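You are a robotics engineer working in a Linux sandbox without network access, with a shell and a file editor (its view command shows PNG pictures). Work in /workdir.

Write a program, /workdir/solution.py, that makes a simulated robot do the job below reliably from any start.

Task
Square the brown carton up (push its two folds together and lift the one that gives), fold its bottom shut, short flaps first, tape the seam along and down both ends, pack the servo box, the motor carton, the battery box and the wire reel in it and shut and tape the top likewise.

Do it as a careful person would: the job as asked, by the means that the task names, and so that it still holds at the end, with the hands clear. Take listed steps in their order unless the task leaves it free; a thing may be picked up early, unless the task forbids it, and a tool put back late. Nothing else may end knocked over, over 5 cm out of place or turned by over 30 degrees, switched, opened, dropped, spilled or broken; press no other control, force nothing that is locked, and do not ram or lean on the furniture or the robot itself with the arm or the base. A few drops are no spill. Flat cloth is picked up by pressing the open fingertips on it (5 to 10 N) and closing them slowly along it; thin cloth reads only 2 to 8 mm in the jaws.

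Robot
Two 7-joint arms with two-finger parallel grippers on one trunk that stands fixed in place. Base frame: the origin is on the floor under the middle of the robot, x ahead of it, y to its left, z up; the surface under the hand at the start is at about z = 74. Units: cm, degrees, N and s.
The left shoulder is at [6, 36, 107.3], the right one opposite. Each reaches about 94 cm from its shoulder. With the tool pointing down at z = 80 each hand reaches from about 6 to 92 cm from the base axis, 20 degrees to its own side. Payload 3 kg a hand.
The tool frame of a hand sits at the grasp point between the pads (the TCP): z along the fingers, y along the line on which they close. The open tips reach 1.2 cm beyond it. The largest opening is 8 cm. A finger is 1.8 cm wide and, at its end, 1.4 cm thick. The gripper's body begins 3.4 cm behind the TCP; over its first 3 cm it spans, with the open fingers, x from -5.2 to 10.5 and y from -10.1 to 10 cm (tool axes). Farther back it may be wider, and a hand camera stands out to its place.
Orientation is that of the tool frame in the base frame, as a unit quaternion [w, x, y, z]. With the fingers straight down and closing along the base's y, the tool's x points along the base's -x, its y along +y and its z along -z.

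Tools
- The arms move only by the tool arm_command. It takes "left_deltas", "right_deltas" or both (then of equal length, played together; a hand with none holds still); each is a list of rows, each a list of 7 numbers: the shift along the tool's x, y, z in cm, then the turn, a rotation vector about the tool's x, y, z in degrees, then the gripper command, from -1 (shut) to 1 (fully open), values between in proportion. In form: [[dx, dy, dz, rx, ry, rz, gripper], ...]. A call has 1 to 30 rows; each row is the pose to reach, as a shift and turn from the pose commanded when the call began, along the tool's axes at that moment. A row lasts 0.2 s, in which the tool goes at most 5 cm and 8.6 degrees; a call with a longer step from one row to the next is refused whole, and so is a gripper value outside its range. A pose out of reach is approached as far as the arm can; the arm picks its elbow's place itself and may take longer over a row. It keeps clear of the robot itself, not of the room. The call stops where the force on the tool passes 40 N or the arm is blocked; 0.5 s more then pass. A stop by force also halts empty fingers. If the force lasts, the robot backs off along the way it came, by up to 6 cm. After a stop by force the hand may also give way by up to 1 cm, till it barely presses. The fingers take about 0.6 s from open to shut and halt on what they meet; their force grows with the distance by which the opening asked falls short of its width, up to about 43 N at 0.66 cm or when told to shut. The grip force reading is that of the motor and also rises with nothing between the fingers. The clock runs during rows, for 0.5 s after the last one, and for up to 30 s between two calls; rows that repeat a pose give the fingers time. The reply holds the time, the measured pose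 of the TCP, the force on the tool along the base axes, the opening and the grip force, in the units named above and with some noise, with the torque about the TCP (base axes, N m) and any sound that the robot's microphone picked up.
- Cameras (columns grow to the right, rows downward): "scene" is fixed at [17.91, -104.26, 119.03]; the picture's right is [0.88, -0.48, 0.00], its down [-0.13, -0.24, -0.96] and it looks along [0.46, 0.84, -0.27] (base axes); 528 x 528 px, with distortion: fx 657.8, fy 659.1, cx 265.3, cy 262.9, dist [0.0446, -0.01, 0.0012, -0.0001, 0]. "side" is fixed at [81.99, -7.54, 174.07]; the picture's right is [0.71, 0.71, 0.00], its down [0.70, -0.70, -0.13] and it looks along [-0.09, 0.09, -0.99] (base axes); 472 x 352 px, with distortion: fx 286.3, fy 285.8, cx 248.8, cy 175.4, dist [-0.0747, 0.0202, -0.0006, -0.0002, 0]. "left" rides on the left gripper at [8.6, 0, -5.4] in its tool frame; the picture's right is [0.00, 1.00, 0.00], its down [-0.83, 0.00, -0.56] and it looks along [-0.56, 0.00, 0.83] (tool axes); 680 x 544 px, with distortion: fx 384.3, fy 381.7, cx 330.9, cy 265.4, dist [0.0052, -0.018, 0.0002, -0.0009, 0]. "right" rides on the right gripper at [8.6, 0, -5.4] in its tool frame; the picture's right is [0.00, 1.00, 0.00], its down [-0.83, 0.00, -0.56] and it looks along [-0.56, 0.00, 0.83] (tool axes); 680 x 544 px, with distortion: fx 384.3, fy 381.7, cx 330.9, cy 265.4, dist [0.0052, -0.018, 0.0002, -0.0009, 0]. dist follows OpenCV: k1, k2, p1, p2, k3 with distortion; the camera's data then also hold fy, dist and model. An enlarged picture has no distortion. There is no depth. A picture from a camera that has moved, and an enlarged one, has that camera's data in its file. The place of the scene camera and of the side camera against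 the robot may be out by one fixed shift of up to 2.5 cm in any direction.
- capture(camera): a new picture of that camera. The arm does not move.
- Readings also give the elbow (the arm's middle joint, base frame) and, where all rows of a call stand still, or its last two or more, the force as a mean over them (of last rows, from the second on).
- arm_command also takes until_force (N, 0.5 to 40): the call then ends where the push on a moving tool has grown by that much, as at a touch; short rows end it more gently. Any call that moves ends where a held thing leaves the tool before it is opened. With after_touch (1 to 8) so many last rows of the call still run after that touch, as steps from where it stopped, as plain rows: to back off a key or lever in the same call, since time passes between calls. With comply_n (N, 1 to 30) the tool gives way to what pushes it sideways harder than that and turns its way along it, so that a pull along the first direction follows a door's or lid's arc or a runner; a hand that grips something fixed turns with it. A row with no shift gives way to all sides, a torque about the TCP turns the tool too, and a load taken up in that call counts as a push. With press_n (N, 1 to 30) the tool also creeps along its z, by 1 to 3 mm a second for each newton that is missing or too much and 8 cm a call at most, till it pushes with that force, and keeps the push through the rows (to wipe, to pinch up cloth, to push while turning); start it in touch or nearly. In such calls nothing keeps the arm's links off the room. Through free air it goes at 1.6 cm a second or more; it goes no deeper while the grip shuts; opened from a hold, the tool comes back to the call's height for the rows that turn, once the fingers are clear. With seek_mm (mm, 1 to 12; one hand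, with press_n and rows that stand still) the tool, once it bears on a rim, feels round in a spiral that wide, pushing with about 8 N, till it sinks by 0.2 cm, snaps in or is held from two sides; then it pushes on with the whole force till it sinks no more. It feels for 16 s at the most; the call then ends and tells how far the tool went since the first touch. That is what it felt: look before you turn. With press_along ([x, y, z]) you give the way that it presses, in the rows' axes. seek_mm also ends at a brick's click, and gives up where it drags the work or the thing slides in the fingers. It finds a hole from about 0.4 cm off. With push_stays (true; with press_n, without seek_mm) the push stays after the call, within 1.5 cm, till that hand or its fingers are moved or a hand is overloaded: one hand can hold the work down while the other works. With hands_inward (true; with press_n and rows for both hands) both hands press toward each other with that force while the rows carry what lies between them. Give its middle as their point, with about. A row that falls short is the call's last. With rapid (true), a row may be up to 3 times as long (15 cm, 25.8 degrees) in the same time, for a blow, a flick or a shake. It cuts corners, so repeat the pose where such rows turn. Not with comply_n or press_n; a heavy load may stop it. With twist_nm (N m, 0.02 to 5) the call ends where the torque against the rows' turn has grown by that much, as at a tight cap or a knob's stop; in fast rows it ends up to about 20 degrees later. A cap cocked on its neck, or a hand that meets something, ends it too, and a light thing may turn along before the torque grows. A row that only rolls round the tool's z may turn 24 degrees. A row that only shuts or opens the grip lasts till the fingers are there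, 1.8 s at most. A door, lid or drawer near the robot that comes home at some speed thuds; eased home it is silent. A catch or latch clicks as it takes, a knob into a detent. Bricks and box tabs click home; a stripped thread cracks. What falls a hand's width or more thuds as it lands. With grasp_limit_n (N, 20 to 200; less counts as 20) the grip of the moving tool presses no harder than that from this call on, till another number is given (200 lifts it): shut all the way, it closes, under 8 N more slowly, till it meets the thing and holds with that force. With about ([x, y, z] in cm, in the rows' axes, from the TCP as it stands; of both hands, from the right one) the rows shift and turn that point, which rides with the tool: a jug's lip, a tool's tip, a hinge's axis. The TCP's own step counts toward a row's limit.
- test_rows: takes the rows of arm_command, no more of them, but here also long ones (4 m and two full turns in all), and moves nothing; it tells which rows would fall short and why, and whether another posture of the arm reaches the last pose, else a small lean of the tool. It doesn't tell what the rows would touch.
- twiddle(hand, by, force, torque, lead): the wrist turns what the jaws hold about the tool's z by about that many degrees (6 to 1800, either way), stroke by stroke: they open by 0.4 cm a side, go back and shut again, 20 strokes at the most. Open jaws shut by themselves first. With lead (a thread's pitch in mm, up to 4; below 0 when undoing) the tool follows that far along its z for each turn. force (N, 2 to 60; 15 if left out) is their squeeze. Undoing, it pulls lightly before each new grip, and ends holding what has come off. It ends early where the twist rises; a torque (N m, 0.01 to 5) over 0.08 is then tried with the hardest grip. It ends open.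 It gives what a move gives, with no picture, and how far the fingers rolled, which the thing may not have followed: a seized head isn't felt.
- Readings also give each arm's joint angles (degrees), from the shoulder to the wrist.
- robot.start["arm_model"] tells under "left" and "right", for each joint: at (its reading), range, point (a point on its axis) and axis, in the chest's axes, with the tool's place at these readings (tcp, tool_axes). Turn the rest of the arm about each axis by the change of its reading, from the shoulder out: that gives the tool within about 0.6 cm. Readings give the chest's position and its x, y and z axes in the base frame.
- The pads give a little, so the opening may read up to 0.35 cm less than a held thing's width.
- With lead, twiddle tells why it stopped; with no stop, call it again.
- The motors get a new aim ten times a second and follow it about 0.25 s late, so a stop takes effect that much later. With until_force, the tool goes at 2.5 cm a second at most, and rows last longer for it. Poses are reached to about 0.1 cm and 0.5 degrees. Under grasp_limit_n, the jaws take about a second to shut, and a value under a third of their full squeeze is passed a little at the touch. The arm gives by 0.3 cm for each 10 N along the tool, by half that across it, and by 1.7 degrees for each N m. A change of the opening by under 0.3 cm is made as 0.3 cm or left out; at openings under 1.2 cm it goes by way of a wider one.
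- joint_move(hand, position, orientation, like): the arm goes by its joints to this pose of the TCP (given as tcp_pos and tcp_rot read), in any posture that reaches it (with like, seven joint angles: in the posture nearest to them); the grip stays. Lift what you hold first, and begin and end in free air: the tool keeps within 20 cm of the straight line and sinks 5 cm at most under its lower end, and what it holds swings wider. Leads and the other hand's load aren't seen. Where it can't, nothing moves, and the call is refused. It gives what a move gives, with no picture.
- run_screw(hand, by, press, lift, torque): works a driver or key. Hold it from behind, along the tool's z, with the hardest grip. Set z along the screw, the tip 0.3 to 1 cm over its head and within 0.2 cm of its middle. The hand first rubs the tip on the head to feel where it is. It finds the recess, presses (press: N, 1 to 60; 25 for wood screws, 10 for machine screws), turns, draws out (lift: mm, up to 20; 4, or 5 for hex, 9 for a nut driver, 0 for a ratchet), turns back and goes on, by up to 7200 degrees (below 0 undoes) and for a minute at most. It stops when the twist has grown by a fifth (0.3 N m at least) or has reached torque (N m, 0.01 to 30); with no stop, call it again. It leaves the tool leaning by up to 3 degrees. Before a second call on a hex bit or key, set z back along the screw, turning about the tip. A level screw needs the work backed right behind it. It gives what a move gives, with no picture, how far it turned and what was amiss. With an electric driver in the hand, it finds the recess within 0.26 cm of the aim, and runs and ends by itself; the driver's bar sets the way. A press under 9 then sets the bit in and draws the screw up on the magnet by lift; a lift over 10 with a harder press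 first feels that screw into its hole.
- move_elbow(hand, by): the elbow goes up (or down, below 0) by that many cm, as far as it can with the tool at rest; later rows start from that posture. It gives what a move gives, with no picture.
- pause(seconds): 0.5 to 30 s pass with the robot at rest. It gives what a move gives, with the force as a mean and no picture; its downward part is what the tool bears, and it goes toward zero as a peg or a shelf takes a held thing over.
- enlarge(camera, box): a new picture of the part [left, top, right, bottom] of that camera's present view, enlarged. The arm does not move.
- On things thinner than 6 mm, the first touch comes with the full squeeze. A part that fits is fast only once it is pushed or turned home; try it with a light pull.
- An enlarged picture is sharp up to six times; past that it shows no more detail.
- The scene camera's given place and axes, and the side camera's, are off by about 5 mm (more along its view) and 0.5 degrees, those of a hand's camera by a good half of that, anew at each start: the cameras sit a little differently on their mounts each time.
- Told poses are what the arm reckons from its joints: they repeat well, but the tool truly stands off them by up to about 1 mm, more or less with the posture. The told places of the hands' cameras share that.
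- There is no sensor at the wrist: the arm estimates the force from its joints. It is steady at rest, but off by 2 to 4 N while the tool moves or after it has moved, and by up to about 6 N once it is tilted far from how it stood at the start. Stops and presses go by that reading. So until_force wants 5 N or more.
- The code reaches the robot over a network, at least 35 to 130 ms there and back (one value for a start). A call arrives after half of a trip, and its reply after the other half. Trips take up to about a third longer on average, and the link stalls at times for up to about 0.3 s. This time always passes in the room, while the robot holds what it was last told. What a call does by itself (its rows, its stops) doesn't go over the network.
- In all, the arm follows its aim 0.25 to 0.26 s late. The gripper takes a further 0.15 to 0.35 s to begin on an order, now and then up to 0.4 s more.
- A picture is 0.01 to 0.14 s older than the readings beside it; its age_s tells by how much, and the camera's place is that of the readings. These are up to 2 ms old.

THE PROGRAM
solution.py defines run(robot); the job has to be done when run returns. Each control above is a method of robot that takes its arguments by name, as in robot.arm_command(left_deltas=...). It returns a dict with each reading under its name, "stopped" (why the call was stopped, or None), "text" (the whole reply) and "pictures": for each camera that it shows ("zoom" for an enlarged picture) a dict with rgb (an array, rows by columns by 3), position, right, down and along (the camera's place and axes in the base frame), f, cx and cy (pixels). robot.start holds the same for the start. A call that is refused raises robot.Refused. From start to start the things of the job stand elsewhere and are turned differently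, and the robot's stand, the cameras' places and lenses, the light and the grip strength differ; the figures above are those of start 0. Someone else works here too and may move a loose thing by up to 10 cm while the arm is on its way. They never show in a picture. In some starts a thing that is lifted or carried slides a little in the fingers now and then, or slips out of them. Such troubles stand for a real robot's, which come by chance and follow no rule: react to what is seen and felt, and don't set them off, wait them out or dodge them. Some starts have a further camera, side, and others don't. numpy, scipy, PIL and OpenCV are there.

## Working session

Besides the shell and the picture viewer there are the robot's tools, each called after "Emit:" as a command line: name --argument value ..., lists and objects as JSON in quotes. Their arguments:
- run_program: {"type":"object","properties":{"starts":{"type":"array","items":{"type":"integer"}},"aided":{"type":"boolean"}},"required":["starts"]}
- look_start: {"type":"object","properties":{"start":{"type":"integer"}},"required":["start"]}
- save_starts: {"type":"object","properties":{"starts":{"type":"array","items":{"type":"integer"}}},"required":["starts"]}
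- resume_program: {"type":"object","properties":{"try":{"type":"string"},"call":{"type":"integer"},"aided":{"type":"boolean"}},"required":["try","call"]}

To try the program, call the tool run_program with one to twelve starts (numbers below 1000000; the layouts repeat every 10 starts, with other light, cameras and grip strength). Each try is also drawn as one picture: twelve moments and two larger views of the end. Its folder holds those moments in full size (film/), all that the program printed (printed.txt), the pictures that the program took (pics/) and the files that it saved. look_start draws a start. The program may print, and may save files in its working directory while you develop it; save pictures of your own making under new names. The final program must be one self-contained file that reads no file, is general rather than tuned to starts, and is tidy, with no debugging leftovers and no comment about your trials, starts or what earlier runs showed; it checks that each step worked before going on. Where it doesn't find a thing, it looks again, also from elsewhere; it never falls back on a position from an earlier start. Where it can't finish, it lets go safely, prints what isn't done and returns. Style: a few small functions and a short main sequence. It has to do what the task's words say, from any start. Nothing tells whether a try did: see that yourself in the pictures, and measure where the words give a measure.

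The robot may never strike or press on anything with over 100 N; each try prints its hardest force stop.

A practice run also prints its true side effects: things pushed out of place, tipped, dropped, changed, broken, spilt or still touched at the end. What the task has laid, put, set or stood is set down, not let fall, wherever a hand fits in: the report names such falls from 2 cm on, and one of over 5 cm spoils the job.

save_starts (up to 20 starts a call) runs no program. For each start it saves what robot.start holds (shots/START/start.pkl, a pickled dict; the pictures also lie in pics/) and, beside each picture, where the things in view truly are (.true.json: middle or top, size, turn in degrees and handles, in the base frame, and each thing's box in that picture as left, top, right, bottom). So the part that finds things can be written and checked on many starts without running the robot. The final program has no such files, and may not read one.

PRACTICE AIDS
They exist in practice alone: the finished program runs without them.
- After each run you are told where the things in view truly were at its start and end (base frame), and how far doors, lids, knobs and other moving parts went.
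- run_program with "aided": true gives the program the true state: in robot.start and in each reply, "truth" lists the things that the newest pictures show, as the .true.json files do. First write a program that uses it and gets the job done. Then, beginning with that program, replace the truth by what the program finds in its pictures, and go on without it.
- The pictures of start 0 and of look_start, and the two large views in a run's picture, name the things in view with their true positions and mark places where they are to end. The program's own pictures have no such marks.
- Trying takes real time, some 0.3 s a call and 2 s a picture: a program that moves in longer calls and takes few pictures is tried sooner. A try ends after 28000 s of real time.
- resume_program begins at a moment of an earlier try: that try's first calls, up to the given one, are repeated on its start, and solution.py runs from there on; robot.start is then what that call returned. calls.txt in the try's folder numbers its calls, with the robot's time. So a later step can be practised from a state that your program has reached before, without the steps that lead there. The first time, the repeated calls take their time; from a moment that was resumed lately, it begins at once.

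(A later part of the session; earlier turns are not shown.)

Emit:
run_program --starts '[60,63,66,69]' --aided true

```text
start 60: the program ran to its end; ended at 453 s after 299 calls; force stops 0; side effects: none; picture: runs/050_start60/film.png
truly, at the start (base frame, cm): brown carton middle [75.6, -4.7, 74.2], turned -91.0 degrees; servo box middle [78.6, 14.7, 76.1], turned -175.0 degrees; brown carton inside top [71.1, -4.7, 81.8], turned -91.0 degrees; motor carton middle [69.8, 14.8, 75.9], turned -93.0 degrees; battery box middle [78.4, 25.4, 76.0], turned 176.0 degrees; wire reel middle [69.4, 25.4, 76.0], turned -179.0 degrees; brown carton back bottom flap middle [66.4, -19.6, 75.1], turned to 0.0 degrees (shut 90.0, open 0.0); brown carton right bottom flap middle [66.8, -23.1, 74.4], turned to -0.0 degrees (shut 90.0, open 0.0); brown carton front bottom flap middle [66.7, -4.6, 74.2], turned to 0.0 degrees (shut 90.0, open 0.0); spares tray middle [74.1, 20.1, 74.6], turned -179.0 degrees; brown carton left bottom flap middle [67.1, -1.1, 74.8], turned to 0.0 degrees (shut 90.0, open 0.0); brown carton back wall middle [75.3, -19.7, 75.1], turned to 178.0 degrees (shut 90.0, open 0.0); brown carton right wall middle [75.3, -23.2, 74.4], turned to 2.0 degrees (shut 90.0, open 0.0); brown carton left wall middle [75.6, -1.2, 74.8], turned to 2.0 degrees (shut 90.0, open 0.0); brown carton back top flap middle [84.2, -19.9, 75.1], turned to 0.0 degrees (shut 90.0, open 0.0); brown carton right top flap middle [83.8, -23.4, 74.4], turned to -0.0 degrees (shut 90.0, open 0.0)
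truly, at the end (base frame, cm): brown carton middle [61.8, 2.5, 86.6], turned -173.0 degrees; servo box middle [78.6, 14.7, 76.1], turned -175.0 degrees; brown carton inside top [62.8, -5.2, 91.1], turned -173.0 degrees; motor carton middle [69.8, 14.8, 75.9], turned -93.0 degrees; battery box middle [78.4, 25.4, 76.0], turned 176.0 degrees; wire reel middle [69.4, 25.4, 76.0], turned -179.0 degrees; brown carton front bottom flap middle [62.2, -0.5, 94.0], turned to 52.4 degrees (shut 90.0, open 0.0); brown carton back bottom flap middle [62.7, -9.9, 94.0], turned to 52.4 degrees (shut 90.0, open 0.0); brown carton right bottom flap middle [55.2, -6.3, 91.1], turned to 93.1 degrees (shut 90.0, open 0.0); brown carton left bottom flap middle [69.8, -4.1, 91.4], turned to 88.8 degrees (shut 90.0, open 0.0); brown carton right wall middle [51.4, -6.6, 86.6], turned to 87.4 degrees (shut 90.0, open 0.0); brown carton left wall middle [73.6, -3.8, 86.6], turned to 87.4 degrees (shut 90.0, open 0.0); brown carton back wall middle [63.1, -12.9, 86.6], turned to 92.6 degrees (shut 90.0, open 0.0); brown carton front top flap middle [61.8, 2.4, 77.8], turned to 1.0 degrees (shut 90.0, open 0.0); brown carton right top flap middle [51.4, -6.6, 78.2], turned to 0.0 degrees (shut 90.0, open 0.0)
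truly, parts that move: brown carton back bottom flap turns from 90 (shut) to 0 (open) degrees: 0 at the start, -2.4 to 90.3 on the way, 52.4 at the end; brown carton right bottom flap turns from 90 (shut) to 0 (open) degrees: -0 at the start, -0 to 154.7 on the way, 93.1 at the end; brown carton front bottom flap turns from 90 (shut) to 0 (open) degrees: 0 at the start, 0 to 90.3 on the way, 52.4 at the end; brown carton left bottom flap turns from 90 (shut) to 0 (open) degrees: 0 at the start, 0 to 141.4 on the way, 88.8 at the end; brown carton back wall turns from 90 (shut) to 0 (open) degrees: 178 at the start, 45 to 178 on the way, 92.6 at the end; brown carton right wall turns from 90 (shut) to 0 (open) degrees: 2 at the start, 2 to 135 on the way, 87.4 at the end; brown carton left wall turns from 90 (shut) to 0 (open) degrees: 2 at the start, 2 to 135 on the way, 87.4 at the end; brown carton back top flap turns from 90 (shut) to 0 (open) degrees: 0 at the start, -0.2 to 0.8 on the way, -0.2 at the end
take 0 ok after 0 retries, t=209
drop 0 at 0.47
take 1 ok after 0 retries, t=303
drop 1 at 1.15
take 2: a pose is out of reach
take 2: a pose is out of reach
take 2: a pose is out of reach

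start 63: the program ran to its end; ended at 318 s after 207 calls; force stops 0; side effects: none; picture: runs/050_start63/film.png
truly, at the start (base frame, cm): brown carton middle [67.0, 2.4, 74.2], turned -81.0 degrees; servo box middle [74.5, 27.1, 76.1], turned -174.0 degrees; brown carton inside top [62.6, 1.7, 81.8], turned -81.0 degrees; motor carton middle [65.7, 27.0, 75.9], turned -92.0 degrees; battery box middle [74.1, 37.8, 76.0], turned 177.0 degrees; wire reel middle [65.1, 37.6, 76.0], turned -178.0 degrees; brown carton back bottom flap middle [60.7, -13.8, 75.1], turned to 0.0 degrees (shut 90.0, open 0.0); brown carton right bottom flap middle [61.6, -17.2, 74.4], turned to -0.0 degrees (shut 90.0, open 0.0); brown carton back wall middle [69.4, -12.4, 75.1], turned to 178.0 degrees (shut 90.0, open 0.0); brown carton front bottom flap middle [58.2, 1.0, 74.2], turned to 0.0 degrees (shut 90.0, open 0.0); brown carton left bottom flap middle [58.0, 4.5, 74.8], turned to 0.0 degrees (shut 90.0, open 0.0); brown carton right wall middle [70.0, -15.9, 74.4], turned to 2.0 degrees (shut 90.0, open 0.0); brown carton left wall middle [66.4, 5.9, 74.8], turned to 2.0 degrees (shut 90.0, open 0.0); brown carton back top flap middle [78.2, -10.9, 75.1], turned to 0.0 degrees (shut 90.0, open 0.0); brown carton right top flap middle [78.4, -14.5, 74.4], turned to -0.0 degrees (shut 90.0, open 0.0); brown carton front top flap middle [75.7, 3.9, 74.2], turned to 0.0 degrees (shut 90.0, open 0.0)
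truly, at the end (base frame, cm): brown carton middle [63.8, 5.5, 86.6], turned 157.0 degrees; servo box middle [74.5, 27.1, 76.1], turned -174.0 degrees; brown carton inside top [60.7, -1.5, 91.1], turned 157.0 degrees; motor carton middle [65.7, 27.0, 75.9], turned -92.0 degrees; battery box middle [74.1, 37.8, 76.0], turned 177.0 degrees; wire reel middle [65.1, 37.6, 76.0], turned -178.0 degrees; brown carton front bottom flap middle [62.6, 2.7, 94.0], turned to 52.5 degrees (shut 90.0, open 0.0); brown carton back bottom flap middle [58.3, -5.5, 94.0], turned to 53.2 degrees (shut 90.0, open 0.0); brown carton right bottom flap middle [53.6, 1.4, 91.3], turned to 89.7 degrees (shut 90.0, open 0.0); brown carton left bottom flap middle [67.2, -4.2, 91.3], turned to 89.6 degrees (shut 90.0, open 0.0); brown carton back wall middle [57.0, -8.3, 86.6], turned to 92.6 degrees (shut 90.0, open 0.0); brown carton right wall middle [50.1, 3.0, 86.6], turned to 87.4 degrees (shut 90.0, open 0.0); brown carton left wall middle [70.7, -5.9, 86.6], turned to 87.4 degrees (shut 90.0, open 0.0); brown carton front top flap middle [63.7, 5.5, 77.8], turned to 0.9 degrees (shut 90.0, open 0.0)
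truly, parts that move: brown carton back bottom flap turns from 90 (shut) to 0 (open) degrees: 0 at the start, -2.3 to 90.3 on the way, 53.2 at the end; brown carton right bottom flap turns from 90 (shut) to 0 (open) degrees: -0 at the start, -0 to 147.6 on the way, 89.7 at the end; brown carton back wall turns from 90 (shut) to 0 (open) degrees: 178 at the start, 45 to 178 on the way, 92.6 at the end; brown carton front bottom flap turns from 90 (shut) to 0 (open) degrees: 0 at the start, 0 to 90.3 on the way, 52.5 at the end; brown carton left bottom flap turns from 90 (shut) to 0 (open) degrees: 0 at the start, 0 to 146.7 on the way, 89.6 at the end; brown carton right wall turns from 90 (shut) to 0 (open) degrees: 2 at the start, 2 to 135 on the way, 87.4 at the end; brown carton left wall turns from 90 (shut) to 0 (open) degrees: 2 at the start, 2 to 135 on the way, 87.4 at the end; brown carton back top flap turns from 90 (shut) to 0 (open) degrees: 0 at the start, -0.2 to 3.7 on the way, 1.2 at the end
take 0 ok after 0 retries, t=204
drop 0 at 0.85
take 1: the way to the gun's handle is blocked
take 1: the way to the gun's handle is blocked
take 1: the way to the gun's handle is blocked

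start 66: the program ran to its end; ended at 329 s after 219 calls; force stops 0; side effects: none; picture: runs/050_start66/film.png
truly, at the start (base frame, cm): brown carton middle [73.4, 0.3, 74.2], turned -110.0 degrees; servo box middle [75.9, 36.7, 76.1], turned -9.0 degrees; brown carton inside top [69.2, 1.9, 81.8], turned -110.0 degrees; motor carton middle [84.4, 34.5, 75.9], turned 73.0 degrees; battery box middle [73.6, 26.2, 76.0], turned -18.0 degrees; wire reel middle [82.3, 24.1, 76.0], turned -13.0 degrees; brown carton back bottom flap middle [59.8, -10.7, 75.1], turned to 0.0 degrees (shut 90.0, open 0.0); brown carton back wall middle [68.2, -13.8, 75.1], turned to 178.0 degrees (shut 90.0, open 0.0); brown carton front bottom flap middle [65.0, 3.4, 74.2], turned to 0.0 degrees (shut 90.0, open 0.0); brown carton back top flap middle [76.5, -16.8, 75.1], turned to 0.0 degrees (shut 90.0, open 0.0); brown carton left bottom flap middle [66.6, 6.5, 74.8], turned to 0.0 degrees (shut 90.0, open 0.0); brown carton left wall middle [74.6, 3.6, 74.8], turned to 2.0 degrees (shut 90.0, open 0.0); spares tray middle [79.0, 30.4, 74.6], turned -13.0 degrees; brown carton front top flap middle [81.7, -2.8, 74.2], turned to 0.0 degrees (shut 90.0, open 0.0); brown carton left top flap middle [82.5, 0.7, 74.8], turned to 0.0 degrees (shut 90.0, open 0.0)
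truly, at the end (base frame, cm): brown carton middle [66.3, 1.4, 86.6], turned 161.0 degrees; servo box middle [75.9, 36.7, 76.1], turned -9.0 degrees; brown carton inside top [63.9, -5.8, 91.1], turned 161.0 degrees; motor carton middle [84.4, 34.5, 75.9], turned 73.0 degrees; battery box middle [73.6, 26.2, 76.0], turned -18.0 degrees; wire reel middle [82.3, 24.1, 76.0], turned -13.0 degrees; brown carton back bottom flap middle [62.2, -10.2, 94.0], turned to 52.7 degrees (shut 90.0, open 0.0); brown carton front bottom flap middle [65.3, -1.4, 94.0], turned to 52.7 degrees (shut 90.0, open 0.0); brown carton right bottom flap middle [56.8, -3.5, 91.5], turned to 87.6 degrees (shut 90.0, open 0.0); brown carton left bottom flap middle [70.8, -8.1, 91.2], turned to 91.1 degrees (shut 90.0, open 0.0); brown carton back wall middle [61.3, -13.1, 86.6], turned to 90.7 degrees (shut 90.0, open 0.0); brown carton right wall middle [53.2, -2.3, 86.6], turned to 89.3 degrees (shut 90.0, open 0.0); brown carton left wall middle [74.4, -9.4, 86.6], turned to 89.3 degrees (shut 90.0, open 0.0); brown carton back top flap middle [61.3, -13.1, 77.8], turned to 0.2 degrees (shut 90.0, open 0.0)
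truly, parts that move: brown carton back bottom flap turns from 90 (shut) to 0 (open) degrees: 0 at the start, -2.3 to 90.3 on the way, 52.7 at the end; brown carton back wall turns from 90 (shut) to 0 (open) degrees: 178 at the start, 45 to 178 on the way, 90.7 at the end; brown carton front bottom flap turns from 90 (shut) to 0 (open) degrees: 0 at the start, 0 to 90.3 on the way, 52.7 at the end; brown carton back top flap turns from 90 (shut) to 0 (open) degrees: 0 at the start, -0.2 to 0.2 on the way, 0.2 at the end; brown carton left bottom flap turns from 90 (shut) to 0 (open) degrees: 0 at the start, 0 to 151.3 on the way, 91.1 at the end; brown carton left wall turns from 90 (shut) to 0 (open) degrees: 2 at the start, 2 to 135 on the way, 89.3 at the end; brown carton front top flap turns from 90 (shut) to 0 (open) degrees: 0 at the start, 0 to 1.3 on the way, 1 at the end; brown carton left top flap turns from 90 (shut) to 0 (open) degrees: 0 at the start, 0 to 0 on the way, 0 at the end
take 0 ok after 0 retries, t=212
drop 0 at 0.43
take 1 ok after 0 retries, t=246
drop 1 at 0.65
take 2: a pose is out of reach
take 2: a pose is out of reach
take 2: a pose is out of reach

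start 69: the program ran to its end; ended at 328 s after 238 calls; force stops 0; side effects: none; picture: runs/050_start69/film.png
truly, at the start (base frame, cm): brown carton middle [68.7, -10.2, 74.2], turned -73.0 degrees; servo box middle [79.0, 24.1, 76.1], turned -174.0 degrees; brown carton inside top [64.5, -11.5, 81.8], turned -73.0 degrees; motor carton middle [70.2, 24.0, 75.9], turned -92.0 degrees; battery box middle [78.5, 34.7, 76.0], turned 177.0 degrees; wire reel middle [69.5, 34.6, 76.0], turned -178.0 degrees; brown carton left bottom flap middle [59.6, -9.4, 74.8], turned to 0.0 degrees (shut 90.0, open 0.0); brown carton front bottom flap middle [60.2, -12.8, 74.2], turned to 0.0 degrees (shut 90.0, open 0.0); brown carton left wall middle [67.7, -6.9, 74.8], turned to 2.0 degrees (shut 90.0, open 0.0); brown carton back bottom flap middle [64.7, -27.2, 75.1], turned to 0.0 degrees (shut 90.0, open 0.0); brown carton back wall middle [73.1, -24.5, 75.1], turned to 178.0 degrees (shut 90.0, open 0.0); spares tray middle [74.4, 29.4, 74.6], turned -178.0 degrees; brown carton left top flap middle [75.8, -4.4, 74.8], turned to 0.0 degrees (shut 90.0, open 0.0); brown carton front top flap middle [77.2, -7.6, 74.2], turned to 0.0 degrees (shut 90.0, open 0.0); brown carton right bottom flap middle [66.1, -30.4, 74.4], turned to -0.0 degrees (shut 90.0, open 0.0); brown carton back top flap middle [81.6, -21.9, 75.1], turned to 0.0 degrees (shut 90.0, open 0.0)
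truly, at the end (base frame, cm): brown carton middle [66.9, 1.5, 86.6], turned 161.0 degrees; servo box middle [79.0, 24.1, 76.1], turned -174.0 degrees; brown carton inside top [64.3, -5.8, 91.1], turned 161.0 degrees; motor carton middle [70.2, 24.0, 75.9], turned -92.0 degrees; battery box middle [78.5, 34.7, 76.0], turned 177.0 degrees; wire reel middle [69.5, 34.6, 76.0], turned -178.0 degrees; brown carton back bottom flap middle [62.7, -10.1, 94.0], turned to 52.8 degrees (shut 90.0, open 0.0); brown carton front bottom flap middle [65.9, -1.4, 94.0], turned to 52.7 degrees (shut 90.0, open 0.0); brown carton right bottom flap middle [57.3, -3.3, 91.3], turned to 90.7 degrees (shut 90.0, open 0.0); brown carton left bottom flap middle [71.2, -8.2, 91.5], turned to 87.6 degrees (shut 90.0, open 0.0); brown carton back wall middle [61.7, -13.0, 86.6], turned to 90.5 degrees (shut 90.0, open 0.0); brown carton right wall middle [53.7, -2.1, 86.6], turned to 89.5 degrees (shut 90.0, open 0.0); brown carton left wall middle [74.8, -9.5, 86.6], turned to 89.5 degrees (shut 90.0, open 0.0); brown carton back top flap middle [61.7, -13.0, 77.8], turned to 0.3 degrees (shut 90.0, open 0.0)
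truly, parts that move: brown carton left bottom flap turns from 90 (shut) to 0 (open) degrees: 0 at the start, 0 to 145.6 on the way, 87.6 at the end; brown carton front bottom flap turns from 90 (shut) to 0 (open) degrees: 0 at the start, 0 to 90.3 on the way, 52.7 at the end; brown carton left wall turns from 90 (shut) to 0 (open) degrees: 2 at the start, 2 to 135 on the way, 89.5 at the end; brown carton back bottom flap turns from 90 (shut) to 0 (open) degrees: 0 at the start, -2.3 to 90.3 on the way, 52.8 at the end; brown carton back wall turns from 90 (shut) to 0 (open) degrees: 178 at the start, 45 to 178 on the way, 90.5 at the end; brown carton left top flap turns from 90 (shut) to 0 (open) degrees: 0 at the start, 0 to 0 on the way, 0 at the end; brown carton front top flap turns from 90 (shut) to 0 (open) degrees: 0 at the start, 0 to 0.8 on the way, 0.7 at the end; brown carton right bottom flap turns from 90 (shut) to 0 (open) degrees: -0 at the start, -0 to 150.8 on the way, 90.7 at the end
take 0 ok after 0 retries, t=206
drop 0 at 1.72
take 1: the tape gun is not found
take 1: the tape gun is not found
take 1: the tape gun is not found
```

```bash
cd /workdir; for s in 60 63 66 69; do echo "=== $s"; sed -n '/^drop 0/,$p' runs/050_start$s/detail.txt | grep "FOUND\|^drop\|^take\|stopped\|ERR tape\|TEXT\|drag_gun" | cut -c1-210 | head -24; done
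```

```text
=== 60
drop 0 at 0.47
   FOUND tape gun -1 [ 73.42 -21.69] 20
   ERR tape gun [-0.16  0.08 -2.7 ] yaw 0.4 tilt 176
  #147 t239 drag_gun:773  r[ 77.3 -21.4  98.7] F[-1  0  0] g0.0 G31
  #148 t247 drag_gun:774  r[ 77.4 -21.4  81.2] F[ 1 -2  2] g0.0 G30 stopped=stopped in row 5 (right hand): the force on the tool changed by as much as was asked; the commanded pose now lies on the row's line, a
  #149 t249 drag_gun:775  r[ 77.5 -29.   81.1] F[-3  2 20] g0.0 G30
  #150 t251 drag_gun:776  r[ 77.4 -29.2  98. ] F[ 1 -1  0] g0.0 G30
   FOUND tape gun -1 [ 73.23 -28.96] 20
   ERR tape gun [-0.06  0.06 -2.7 ] yaw 0.5 tilt 176
   FOUND tape gun 1 [ 77.53 -40.9 ] -13
   ERR tape gun [-0.01  0.2  -2.9 ] yaw -0.4 tilt 0
take 1 ok after 0 retries, t=303
drop 1 at 1.15
  #213 t354 find_thing:389  r[ 76.3 -10.7 110.9] F[-1  0 -1] g8.0 TEXT: ['right hand out of reach, approached as far as the arm can: row 6 (row 6: the arm would meet the other arm; short by 3.5 cm and 3.0 degre
take 2: a pose is out of reach
  #250 t397 find_thing:389  r[ 76.3 -10.6 110.9] F[-1 -1  0] g8.0 TEXT: ['right hand out of reach, approached as far as the arm can: row 6 (row 6: the arm would meet the other arm; short by 3.5 cm and 3.0 degre
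take 2: a pose is out of reach
  #287 t440 find_thing:389  r[ 76.3 -10.6 110.9] F[-1  0  0] g8.0 TEXT: ['right hand out of reach, approached as far as the arm can: row 6 (row 6: the arm would meet the other arm; short by 3.5 cm and 3.0 degre
take 2: a pose is out of reach
=== 63
drop 0 at 0.85
   FOUND tape gun 1 [ 80.27 -17.48] -146
   ERR tape gun [ 0.04  0.19 -2.9 ] yaw 0.2 tilt 0
  #147 t233 drag_gun:773  r[ 77.8 -20.5  98.6] F[ 0 -2  0] g0.0 G25
  #148 t241 drag_gun:774  r[ 77.9 -20.4  81.2] F[-1  0  1] g0.0 G25 stopped=stopped in row 5 (right hand): the force on the tool changed by as much as was asked; the commanded pose now lies on the row's line, a
  #149 t243 drag_gun:775  r[ 78.  -28.   81.2] F[ 1  6 19] g0.0 G26
  #150 t245 drag_gun:776  r[ 77.7 -28.4  98. ] F[ 0  0 -1] g0.0 G25
   FOUND tape gun 1 [ 79.99 -24.76] -145
   ERR tape gun [ 0.07  0.26 -2.9 ] yaw 0.1 tilt 0
  #156 t252 lay_home:787  r[ 89.9 -15.2  83. ] F[-1 -2 -1] g5.98 TEXT: ['the right forearm leant on something, up to 5 N']
  #157 t254 lay_home:788  r[ 90.5 -15.1  83.3] F[ 0  1 -1] g5.98 stopped=stopped in row 1 (right hand): the arm was blocked (forearm on something outside); the commanded pose is now the measured one TEXT: ['the
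take 1: the way to the gun's handle is blocked
  #158 t255 withdraw:903  l[ 59.8  15.6 121.3] F[3 1 2] g8.01 TEXT: ['the right forearm leant on something, up to 7 N']
  #159 t256 withdraw:904  l[ 59.6  16.  123.3] F[3 1 1] g8.01 TEXT: ['the right forearm leant on something, up to 8 N']
  #160 t258 withdraw:906 joint_move l[ 56.   29.9 116. ] F[3 0 0] g8.01 TEXT: ['the right forearm leant on something, up to 8 N']
  #161 t259 withdraw:903  r[ 90.5 -15.1  83.4] F[ 2  0 -2] g7.97 TEXT: ['the right forearm leant on something, up to 8 N']
  #162 t262 withdraw:904  r[ 89.6 -15.4 109.6] F[ 1  0 -1] g7.97 TEXT: ['the right forearm leant on something, up to 8 N']
   FOUND tape gun 1 [ 79.89 -24.89] -145
   ERR tape gun [ 0.24  0.31 -2.9 ] yaw 0.0 tilt 0
  #175 t278 lay_home:787  r[ 89.8 -15.4  82.9] F[ 0 -1 -1] g5.98 TEXT: ['the right forearm leant on something, up to 4 N']
  #176 t279 lay_home:788  r[ 90.3 -15.4  82.9] F[ 1  1 -2] g5.98 stopped=stopped in row 1 (right hand): the arm was blocked (forearm on something outside); the commanded pose is now the measured one TEXT: ['the
take 1: the way to the gun's handle is blocked
  #177 t280 withdraw:903  l[ 59.8  15.6 121.3] F[3 2 3] g8.01 TEXT: ['the right forearm leant on something, up to 8 N']
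  #178 t281 withdraw:904  l[ 59.7  16.1 123.2] F[3 1 2] g8.01 TEXT: ['the right forearm leant on something, up to 6 N']
=== 66
drop 0 at 0.43
   FOUND tape gun 1 [ 70.7  -36.26] -44
   ERR tape gun [-0.03  0.03 -2.9 ] yaw -0.4 tilt 0
take 1 ok after 0 retries, t=246
drop 1 at 0.65
   FOUND tape gun -1 [ 92.78 -31.11] -137
   ERR tape gun [-0.34  0.2  -2.7 ] yaw 1.0 tilt 176
  #171 t275 lay_home:787  r[ 91.6 -26.   99. ] F[-1  1 -1] g6.0 TEXT: ['right hand out of reach, approached as far as the arm can: row 3 (row 3: the arm is stretched; short by 2.5 cm and 7.0 degrees)']
take 2: a pose is out of reach
   FOUND tape gun -1 [ 92.63 -31.18] -137
   ERR tape gun [-0.18  0.15 -2.7 ] yaw 0.9 tilt 176
  #189 t294 lay_home:787  r[ 91.6 -26.2  99. ] F[0 2 0] g6.0 TEXT: ['right hand out of reach, approached as far as the arm can: row 3 (row 3: the arm is stretched; short by 2.5 cm and 7.0 degrees)']
take 2: a pose is out of reach
   FOUND tape gun -1 [ 92.7  -31.18] -137
   ERR tape gun [-0.23  0.19 -2.7 ] yaw 0.8 tilt 176
  #207 t316 lay_home:787  r[ 91.5 -26.1  99. ] F[0 2 0] g6.0 TEXT: ['right hand out of reach, approached as far as the arm can: row 3 (row 3: the arm is stretched; short by 2.6 cm and 7.0 degrees)']
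take 2: a pose is out of reach
=== 69
drop 0 at 1.72
take 1: the tape gun is not found
take 1: the tape gun is not found
take 1: the tape gun is not found
```

```bash
cd /workdir && cp dev/main.py dev/main050.py && sed -n 1,330p dev/main.py
```

```text
"""Squares up a flat carton, shuts and tapes its bottom, packs four parts and shuts and tapes its top.

Units are cm, degrees and N. Poses are 4 x 4 matrices. The carton's own frame has its origin in the
middle of the walls, x across the seam, y along the seam and z through the tube.
"""
from collections import namedtuple
from contextlib import suppress
from functools import partial

import cv2
import numpy as np
from numpy.linalg import inv, norm
from scipy.optimize import minimize
from scipy.spatial.transform import Rotation

X, Y, Z = np.eye(3)
HANDS = ("left", "right")
SIDES = (1, -1)
TABLE = 74.0
TRIES = 6

LONG, SHORT, CARD, FLAP = 22.0, 15.0, 0.35, 7.4
SHORT_HINGE, LONG_HINGE = 4.65, 5.1
TOP = LONG_HINGE + CARD / 2
ON_FLAPS = 12.6
WORK_X, WORK_YAW = 64.5, 70
SHOULDER = {"left": np.array([6, 36, 107.3]), "right": np.array([6, -36, 107.3])}
POSTURE = {"left": [20, 0, 0, 100, 10, 73, -56], "right": [9, -5, 0, 106, 11, 75, -68],
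           "pinch": [20, 5, 30, 145, -110, 70, 70]}

TIP, TIP_EDGE, CAMERA = (0, 0, 1.2), (0.9, 0, 1.2), (8.6, 0, -5.4)
HAND_OUTLINE = [(11, 0, 0), (-5.2, 0, 0), (0, 10, 0), (0, 5, 0), (0, -5, 0), (0, -10, 0)]

# Points of the tape gun as it lies on its plate, in a frame on the table with x toward its nose.
HANDLE_END, HANDLE, HUB = np.array([(-14, -1.85, 2.9), (-3.6, -1.85, 2.9), (3.7, 0.85, 5.35)])
ROLLER, NOSE = np.array([(14.15, -5.05, 2.9), (15.3, 0, 0)])
HANDLE_WIDTH = 2.2

# Hue range and range of colour strength, after white balance.
LABELLED = {"orange": (45, 80, 0.3, 9), "red": (-15, 25, 0.3, 9), "green": (130, 170, 0.2, 9), "blue": (-160, -100, 0.2, 9)}
COLOURS = {"card": (35, 90, 0.19, 0.6), "gun": (-15, 25, 0.22, 9), **LABELLED}

# The parts go in two stacks. edge: where a part's outer end lies across the carton; bed: the height it
# rests on; grip_tilt and tilt: how far the hand is tilted to take it and to set it down.
Part = namedtuple("Part", "name colour size edge bed grip_tilt tilt")
PARTS = [Part("servo box", "blue", (6.2, 4.4, 3.4), 7.3, 0.8, 10, 22),
         Part("motor carton", "green", (7.2, 4.0, 3.0), -7.4, 0.5, 18, 26),
         Part("battery box", "orange", (6.4, 3.6, 3.2), -6.8, 3.5, 10, 14),
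         Part("wire reel", "red", (5.0, 5.0, 3.2), 6.5, 4.2, 10, 14)]


class Stuck(Exception):
    """A step did not work."""


def expect(fine, trouble):
    if not fine:
        raise Stuck(trouble)


# ---------------------------------------------------------------- geometry

def rot(axis, angle):
    return Rotation.from_rotvec(np.multiply(axis, angle), degrees=True).as_matrix()


def rotvec(matrix):
    return Rotation.from_matrix(matrix[:3, :3]).as_rotvec(degrees=True)


def down(yaw):
    """Fingers straight down; at yaw 0 the camera is on the robot's side and looks ahead."""
    return rot(Z, yaw) @ np.diag([-1.0, 1.0, -1.0])


def pose(position=(0, 0, 0), turn=np.eye(3)):
    matrix = np.eye(4)
    matrix[:3, :3], matrix[:3, 3] = turn, position
    return matrix


def placed(position, turn, point):
    """The pose, turned so, whose own point lies at the position."""
    return pose(position - turn @ point, turn)


def raised(frame, height):
    return pose(height * Z) @ frame


def carried(frame, points):
    return np.asarray(points) @ frame[:3, :3].T + frame[:3, 3]


def blend(a, b, share):
    position = (1 - share) * a[:3, 3] + share * b[:3, 3]
    return pose(position, a[:3, :3] @ rot(rotvec(inv(a) @ b), share))


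def apart(a, b):
    """Distance and angle between two poses."""
    return np.array([norm(a[:3, 3] - b[:3, 3]), norm(rotvec(inv(a) @ b))])


def yaw_of(frame):
    return np.degrees(np.arctan2(frame[1, 0], frame[0, 0]))


def in_reach(hand, goal, pivot=TIP):
    """The goal, leant about a point of the tool as far as it takes to bring the wrist within the arm's reach."""
    spot = carried(goal, pivot)
    axis = np.cross(spot - SHOULDER[hand], Z)
    for angle in np.arange(0, 40, 0.5):
        leant = placed(spot, rot(axis / norm(axis), angle) @ goal[:3, :3], pivot)
        x, y, z = carried(inv(leant), SHOULDER[hand])
        if np.hypot(np.hypot(x, y) - 8.8, z + 21) < 70:
            break
    return leant


# ---------------------------------------------------------------- arms

class Arms:
    """Keeps track of the commanded poses and turns way points into rows."""

    def __init__(self, robot):
        self.robot, self.now, self.sounds = robot, dict(robot.start), []
        self.aim = {hand: self.tcp(hand) for hand in HANDS}
        self.gap = dict.fromkeys(HANDS, 8.0)
        self.camera_offset = {hand: np.zeros(3) for hand in HANDS}

    def call(self, control, **arguments):
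        try:
            reply = getattr(self.robot, control)(**arguments)
        except self.robot.Refused as refusal:
            raise Stuck(f"{control} was refused: {refusal}")
        self.now.update(reply)
        self.sounds += str(reply.get("heard", "")).split(", ")
        return reply

    def tcp(self, hand):
        turn = Rotation.from_quat(np.roll(self.now[hand + "_tcp_rot"], -1))
        return pose(self.now[hand + "_tcp_pos"], turn.as_matrix())

    def force(self, hand):
        return np.array(self.now[hand + "_force"])

    def opening(self, hand):
        return self.now[hand + "_finger_gap"]

    def view(self, hand):
        return View(self.call("capture", camera=hand)["pictures"][hand], self.aim[hand][:3, :3] @ self.camera_offset[hand])

    def follow(self, hands, way, gap=None, step=4.0, turn=7.5, **options):
        """Takes the hands along a way: for each point of it, one pose a hand. Tells whether a touch ended it."""
        rows, start = [], [self.aim[hand] for hand in hands]
        for goal, opening in zip(way, np.broadcast_to(gap, len(way))):
            goal = list(map(in_reach, hands, goal))
            count = int(max(np.max(apart(a, b) / (step, turn)) for a, b in zip(start, goal))) + 1
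            rows += [[blend(a, b, (i + 1) / count) for a, b in zip(start, goal)] + [opening] for i in range(count)]
            start = goal
        return any(self.play(hands, rows[i:i + 30], options) for i in range(0, len(rows), 30))

    def play(self, hands, rows, options):
        deltas = {hand + "_deltas": [] for hand in hands}
        for *goals, opening in rows:
            for hand, goal in zip(hands, goals):
                self.gap[hand] = self.gap[hand] if opening is None else min(opening, 8)
                shift = inv(self.aim[hand]) @ goal
                deltas[hand + "_deltas"].append(np.r_[shift[:3, 3], rotvec(shift), self.gap[hand] / 4 - 1].tolist())
        reply = self.call("arm_command", **deltas, **options)
        cut_short = reply["stopped"] or "out of reach" in reply["text"]
        for hand, goal in zip(hands, rows[-1]):
            distance = apart(goal, self.tcp(hand))[0]
            astray = distance > 0.3 + 0.08 * norm(self.force(hand))
            self.aim[hand] = self.tcp(hand) if cut_short or astray else goal
        if reply["stopped"]:
            expect("until_force" in options, reply["stopped"])
            return True
        expect(all(apart(goal, self.aim[hand])[0] < 2 for hand, goal in zip(hands, rows[-1])), "a pose is out of reach")
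        return False

    def both(self, *way, **options):
        return self.follow(HANDS, way, **options)

    def move(self, hand, *way, **options):
        return self.follow([hand], [[goal] for goal in way], **options)

    def grip(self, hand, gap, **options):
        self.move(hand, self.aim[hand], gap=gap, **options)

    def settle(self, hand, goal, posture):
        """Goes to the goal by the joints, to end in a known posture."""
        quaternion = np.roll(Rotation.from_matrix(goal[:3, :3]).as_quat(), 1)
        self.call("joint_move", hand=hand, position=goal[:3, 3].tolist(), orientation=quaternion.tolist(), like=posture)
        self.aim[hand] = goal

    def tuck(self):
        """Swings the left elbow in, away from the wall, while the hand stays."""
        joints = self.now["left_joint angles"]
        self.settle("left", self.aim["left"], [42, joints[1], -42, *joints[3:]])


# ---------------------------------------------------------------- seeing

class View:
    """A picture of a hand camera, white-balanced and split into hue and colour strength."""

    def __init__(self, picture, offset):
        lens = np.array([[picture["f"], 0, picture["cx"]], [0, picture.get("fy", picture["f"]), picture["cy"]], [0, 0, 1]])
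        rgb = cv2.undistort(picture["rgb"], lens, np.array(picture.get("dist", np.zeros(5))))
        red, green, blue = cv2.split(np.log(cv2.GaussianBlur(np.float32(rgb), (0, 0), 1) + 8))
        tint = red - green + 1j * (green - blue)
        grey = abs(tint) < 0.22
        tint -= np.median(tint.real[grey]) + 1j * np.median(tint.imag[grey])
        self.hue, self.strength, self.brightness = np.angle(tint, deg=True), abs(tint), green
        self.eye = picture["position"] + offset
        self.matrix = lens @ np.array([picture["right"], picture["down"], picture["along"]])

    def mask(self, colour):
        low, high, weak, strong = COLOURS[colour]
        return (low < self.hue) & (self.hue < high) & (weak < self.strength) & (self.strength < strong)

    def evidence(self, colour, solids):
        """1 where a thing of that colour shows near the solids, 0 on what may hide the carton, -1 elsewhere."""
        shown, coloured = self.mask(colour), self.strength > 0.3
        behind = self.brightness[(cv2.dilate(self.outline(solids), np.ones((51, 51))) > 0) & ~coloured]
        if colour in LABELLED and behind.size:
            shown |= self.brightness > np.percentile(behind, 40) + 0.38
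        return np.where(shown, 1, np.where(coloured & (colour == "card"), 0, -1)).astype(np.float32)

    def pixels(self, points):
        rays = (points - self.eye) @ self.matrix.T
        return rays[..., :2] / np.maximum(rays[..., 2:], 1)

    def outline(self, solids):
        """The pixels that these convex solids cover."""
        image = np.zeros(self.hue.shape, np.uint8)
        for solid in solids:
            cv2.fillConvexPoly(image, cv2.convexHull(np.int32(16 * self.pixels(solid))), 1, shift=4)
        return image

    def blob(self, colour, spot, radius):
        """The points, at the height of the spot, of the largest patch of the colour around it."""
        mask = self.mask(colour) if colour == "card" else self.mask(colour) & ~self.mask("card")
        mask = cv2.morphologyEx(np.uint8(mask), cv2.MORPH_OPEN, np.ones((3, 3)))
        _, labels = cv2.connectedComponents(cv2.dilate(mask, np.ones((11, 11))))
        rays = np.column_stack([columns, rows, np.ones_like(rows)]) @ inv(self.matrix).T
        points = self.eye + rays * (spot[2] - self.eye[2]) / np.minimum(rays[:, 2:], -1e-3)
        near = norm(points - spot, axis=1) < radius
        labels = labels[rows, columns]
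        return points[near & (labels == np.bincount(labels[near], minlength=1).argmax())]


def fit(views, colour, shape, guesses, steps):
    """Finds the numbers for which shape(*numbers) covers the colour best. Returns them and the overlap, 0 to 1."""
    evidence = [view.evidence(colour, shape(*guesses[0])) for view in views]
    smooth = [cv2.GaussianBlur(image, (0, 0), 1.5) for image in evidence]

    def misfit(scaled):
        solids = shape(*scaled * steps)
        return -sum(cv2.sumElems(image * view.outline(solids))[0] for view, image in zip(views, smooth))

    best = min(np.divide(guesses, steps), key=misfit)
    for size in (2, -1, 0.5):
        for axis in np.eye(len(steps)):
            best = min((best + jump * axis for jump in (0, -1, 1, -3, 3, -6, 6)), key=misfit)
        simplex = best + size * np.eye(len(steps) + 1, len(steps), -1)
        best = minimize(misfit, best, method="Nelder-Mead",
                        options={"initial_simplex": simplex, "xatol": 0.03, "fatol": np.inf}).x
    shared = either = 1
    for view, image in zip(views, evidence):
        inside = view.outline(shape(*best * steps))
        around = cv2.dilate(inside, np.ones((31, 31))) > inside
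        shared += np.sum((image > 0) & (inside > 0))
        either += np.sum((image != 0) & (inside > 0)) + np.sum((image > 0) & around)
    return best * steps, shared / (either + 200)


def block(size, middle=(0, 0, 0)):
    return middle + np.array([(x, y, z) for x in SIDES for y in SIDES for z in SIDES]) * size / 2


def drum(size, middle=(0, 0, 0)):
    ring = np.exp(2j * np.pi * np.arange(24) / 24)
    return middle + np.array([(p.real, p.imag, z) for p in ring for z in SIDES]) * size / 2


def carton_shape(corner, lower=0, shorts=0, left=0, right=0):
    """The carton's twelve panels, given the angle of its corners and how far the lower and the upper flaps are folded in."""
    along, across = LONG / 2 * Y, SHORT / 2 * rot(Z, corner - 90) @ X
    walls = [(along, -across, SHORT_HINGE, shorts), (-along, across, SHORT_HINGE, shorts),
             (across, along, LONG_HINGE, left), (-across, -along, LONG_HINGE, right)]
    panels, low = [], np.radians(lower)
    for middle, edge, hinge, high in walls:
        out, high = np.cross(edge, Z) / norm(edge), np.radians(high)
        profile = middle + out * CARD / 2 + [-hinge * Z - FLAP * (np.cos(low) * Z + np.sin(low) * out), -hinge * Z,
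                                             hinge * Z, hinge * Z + FLAP * (np.cos(high) * Z - np.sin(high) * out)]
        for i, inset in enumerate((0.5, 0, 0.5)):
            half = edge * (1 - inset / norm(edge))
            panels.append(np.vstack([profile[i:i + 2] + half, profile[i:i + 2] - half]))
    return np.array(panels)


def viewpoint(hand, target, distance, tilt, yaw=75):
    """A pose in which the hand's camera, facing inward, has the target in the clear upper part of its picture."""
    focus = CAMERA + distance * rot(Y, -21) @ Z
    return in_reach(hand, placed(target, down(-yaw if hand == "left" else yaw) @ rot(Y, tilt), focus), focus)


# ---------------------------------------------------------------- finding

Carton = namedtuple("Carton", "frame corner shorts longs views")


def rest(arms, place):
    """Takes the hands to where their cameras see the place from both sides."""
    homes = [viewpoint(hand, place + 8 * Z, 51, -12) for hand in HANDS]
    if any(apart(home, arms.aim[hand]).max() > 0.01 for hand, home in zip(HANDS, homes)):
        arms.both(homes, gap=8)
        for hand, home in zip(HANDS, homes):
            arms.settle(hand, home, POSTURE[hand])


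def find_carton(arms, place, shape, guesses, steps):
    """Fits shape(x, y, ...) to the carton; where it does not fit, looks again from elsewhere."""
    for shift in (0, 10, -10):
        spot = place + shift * Y
        rest(arms, spot)
```

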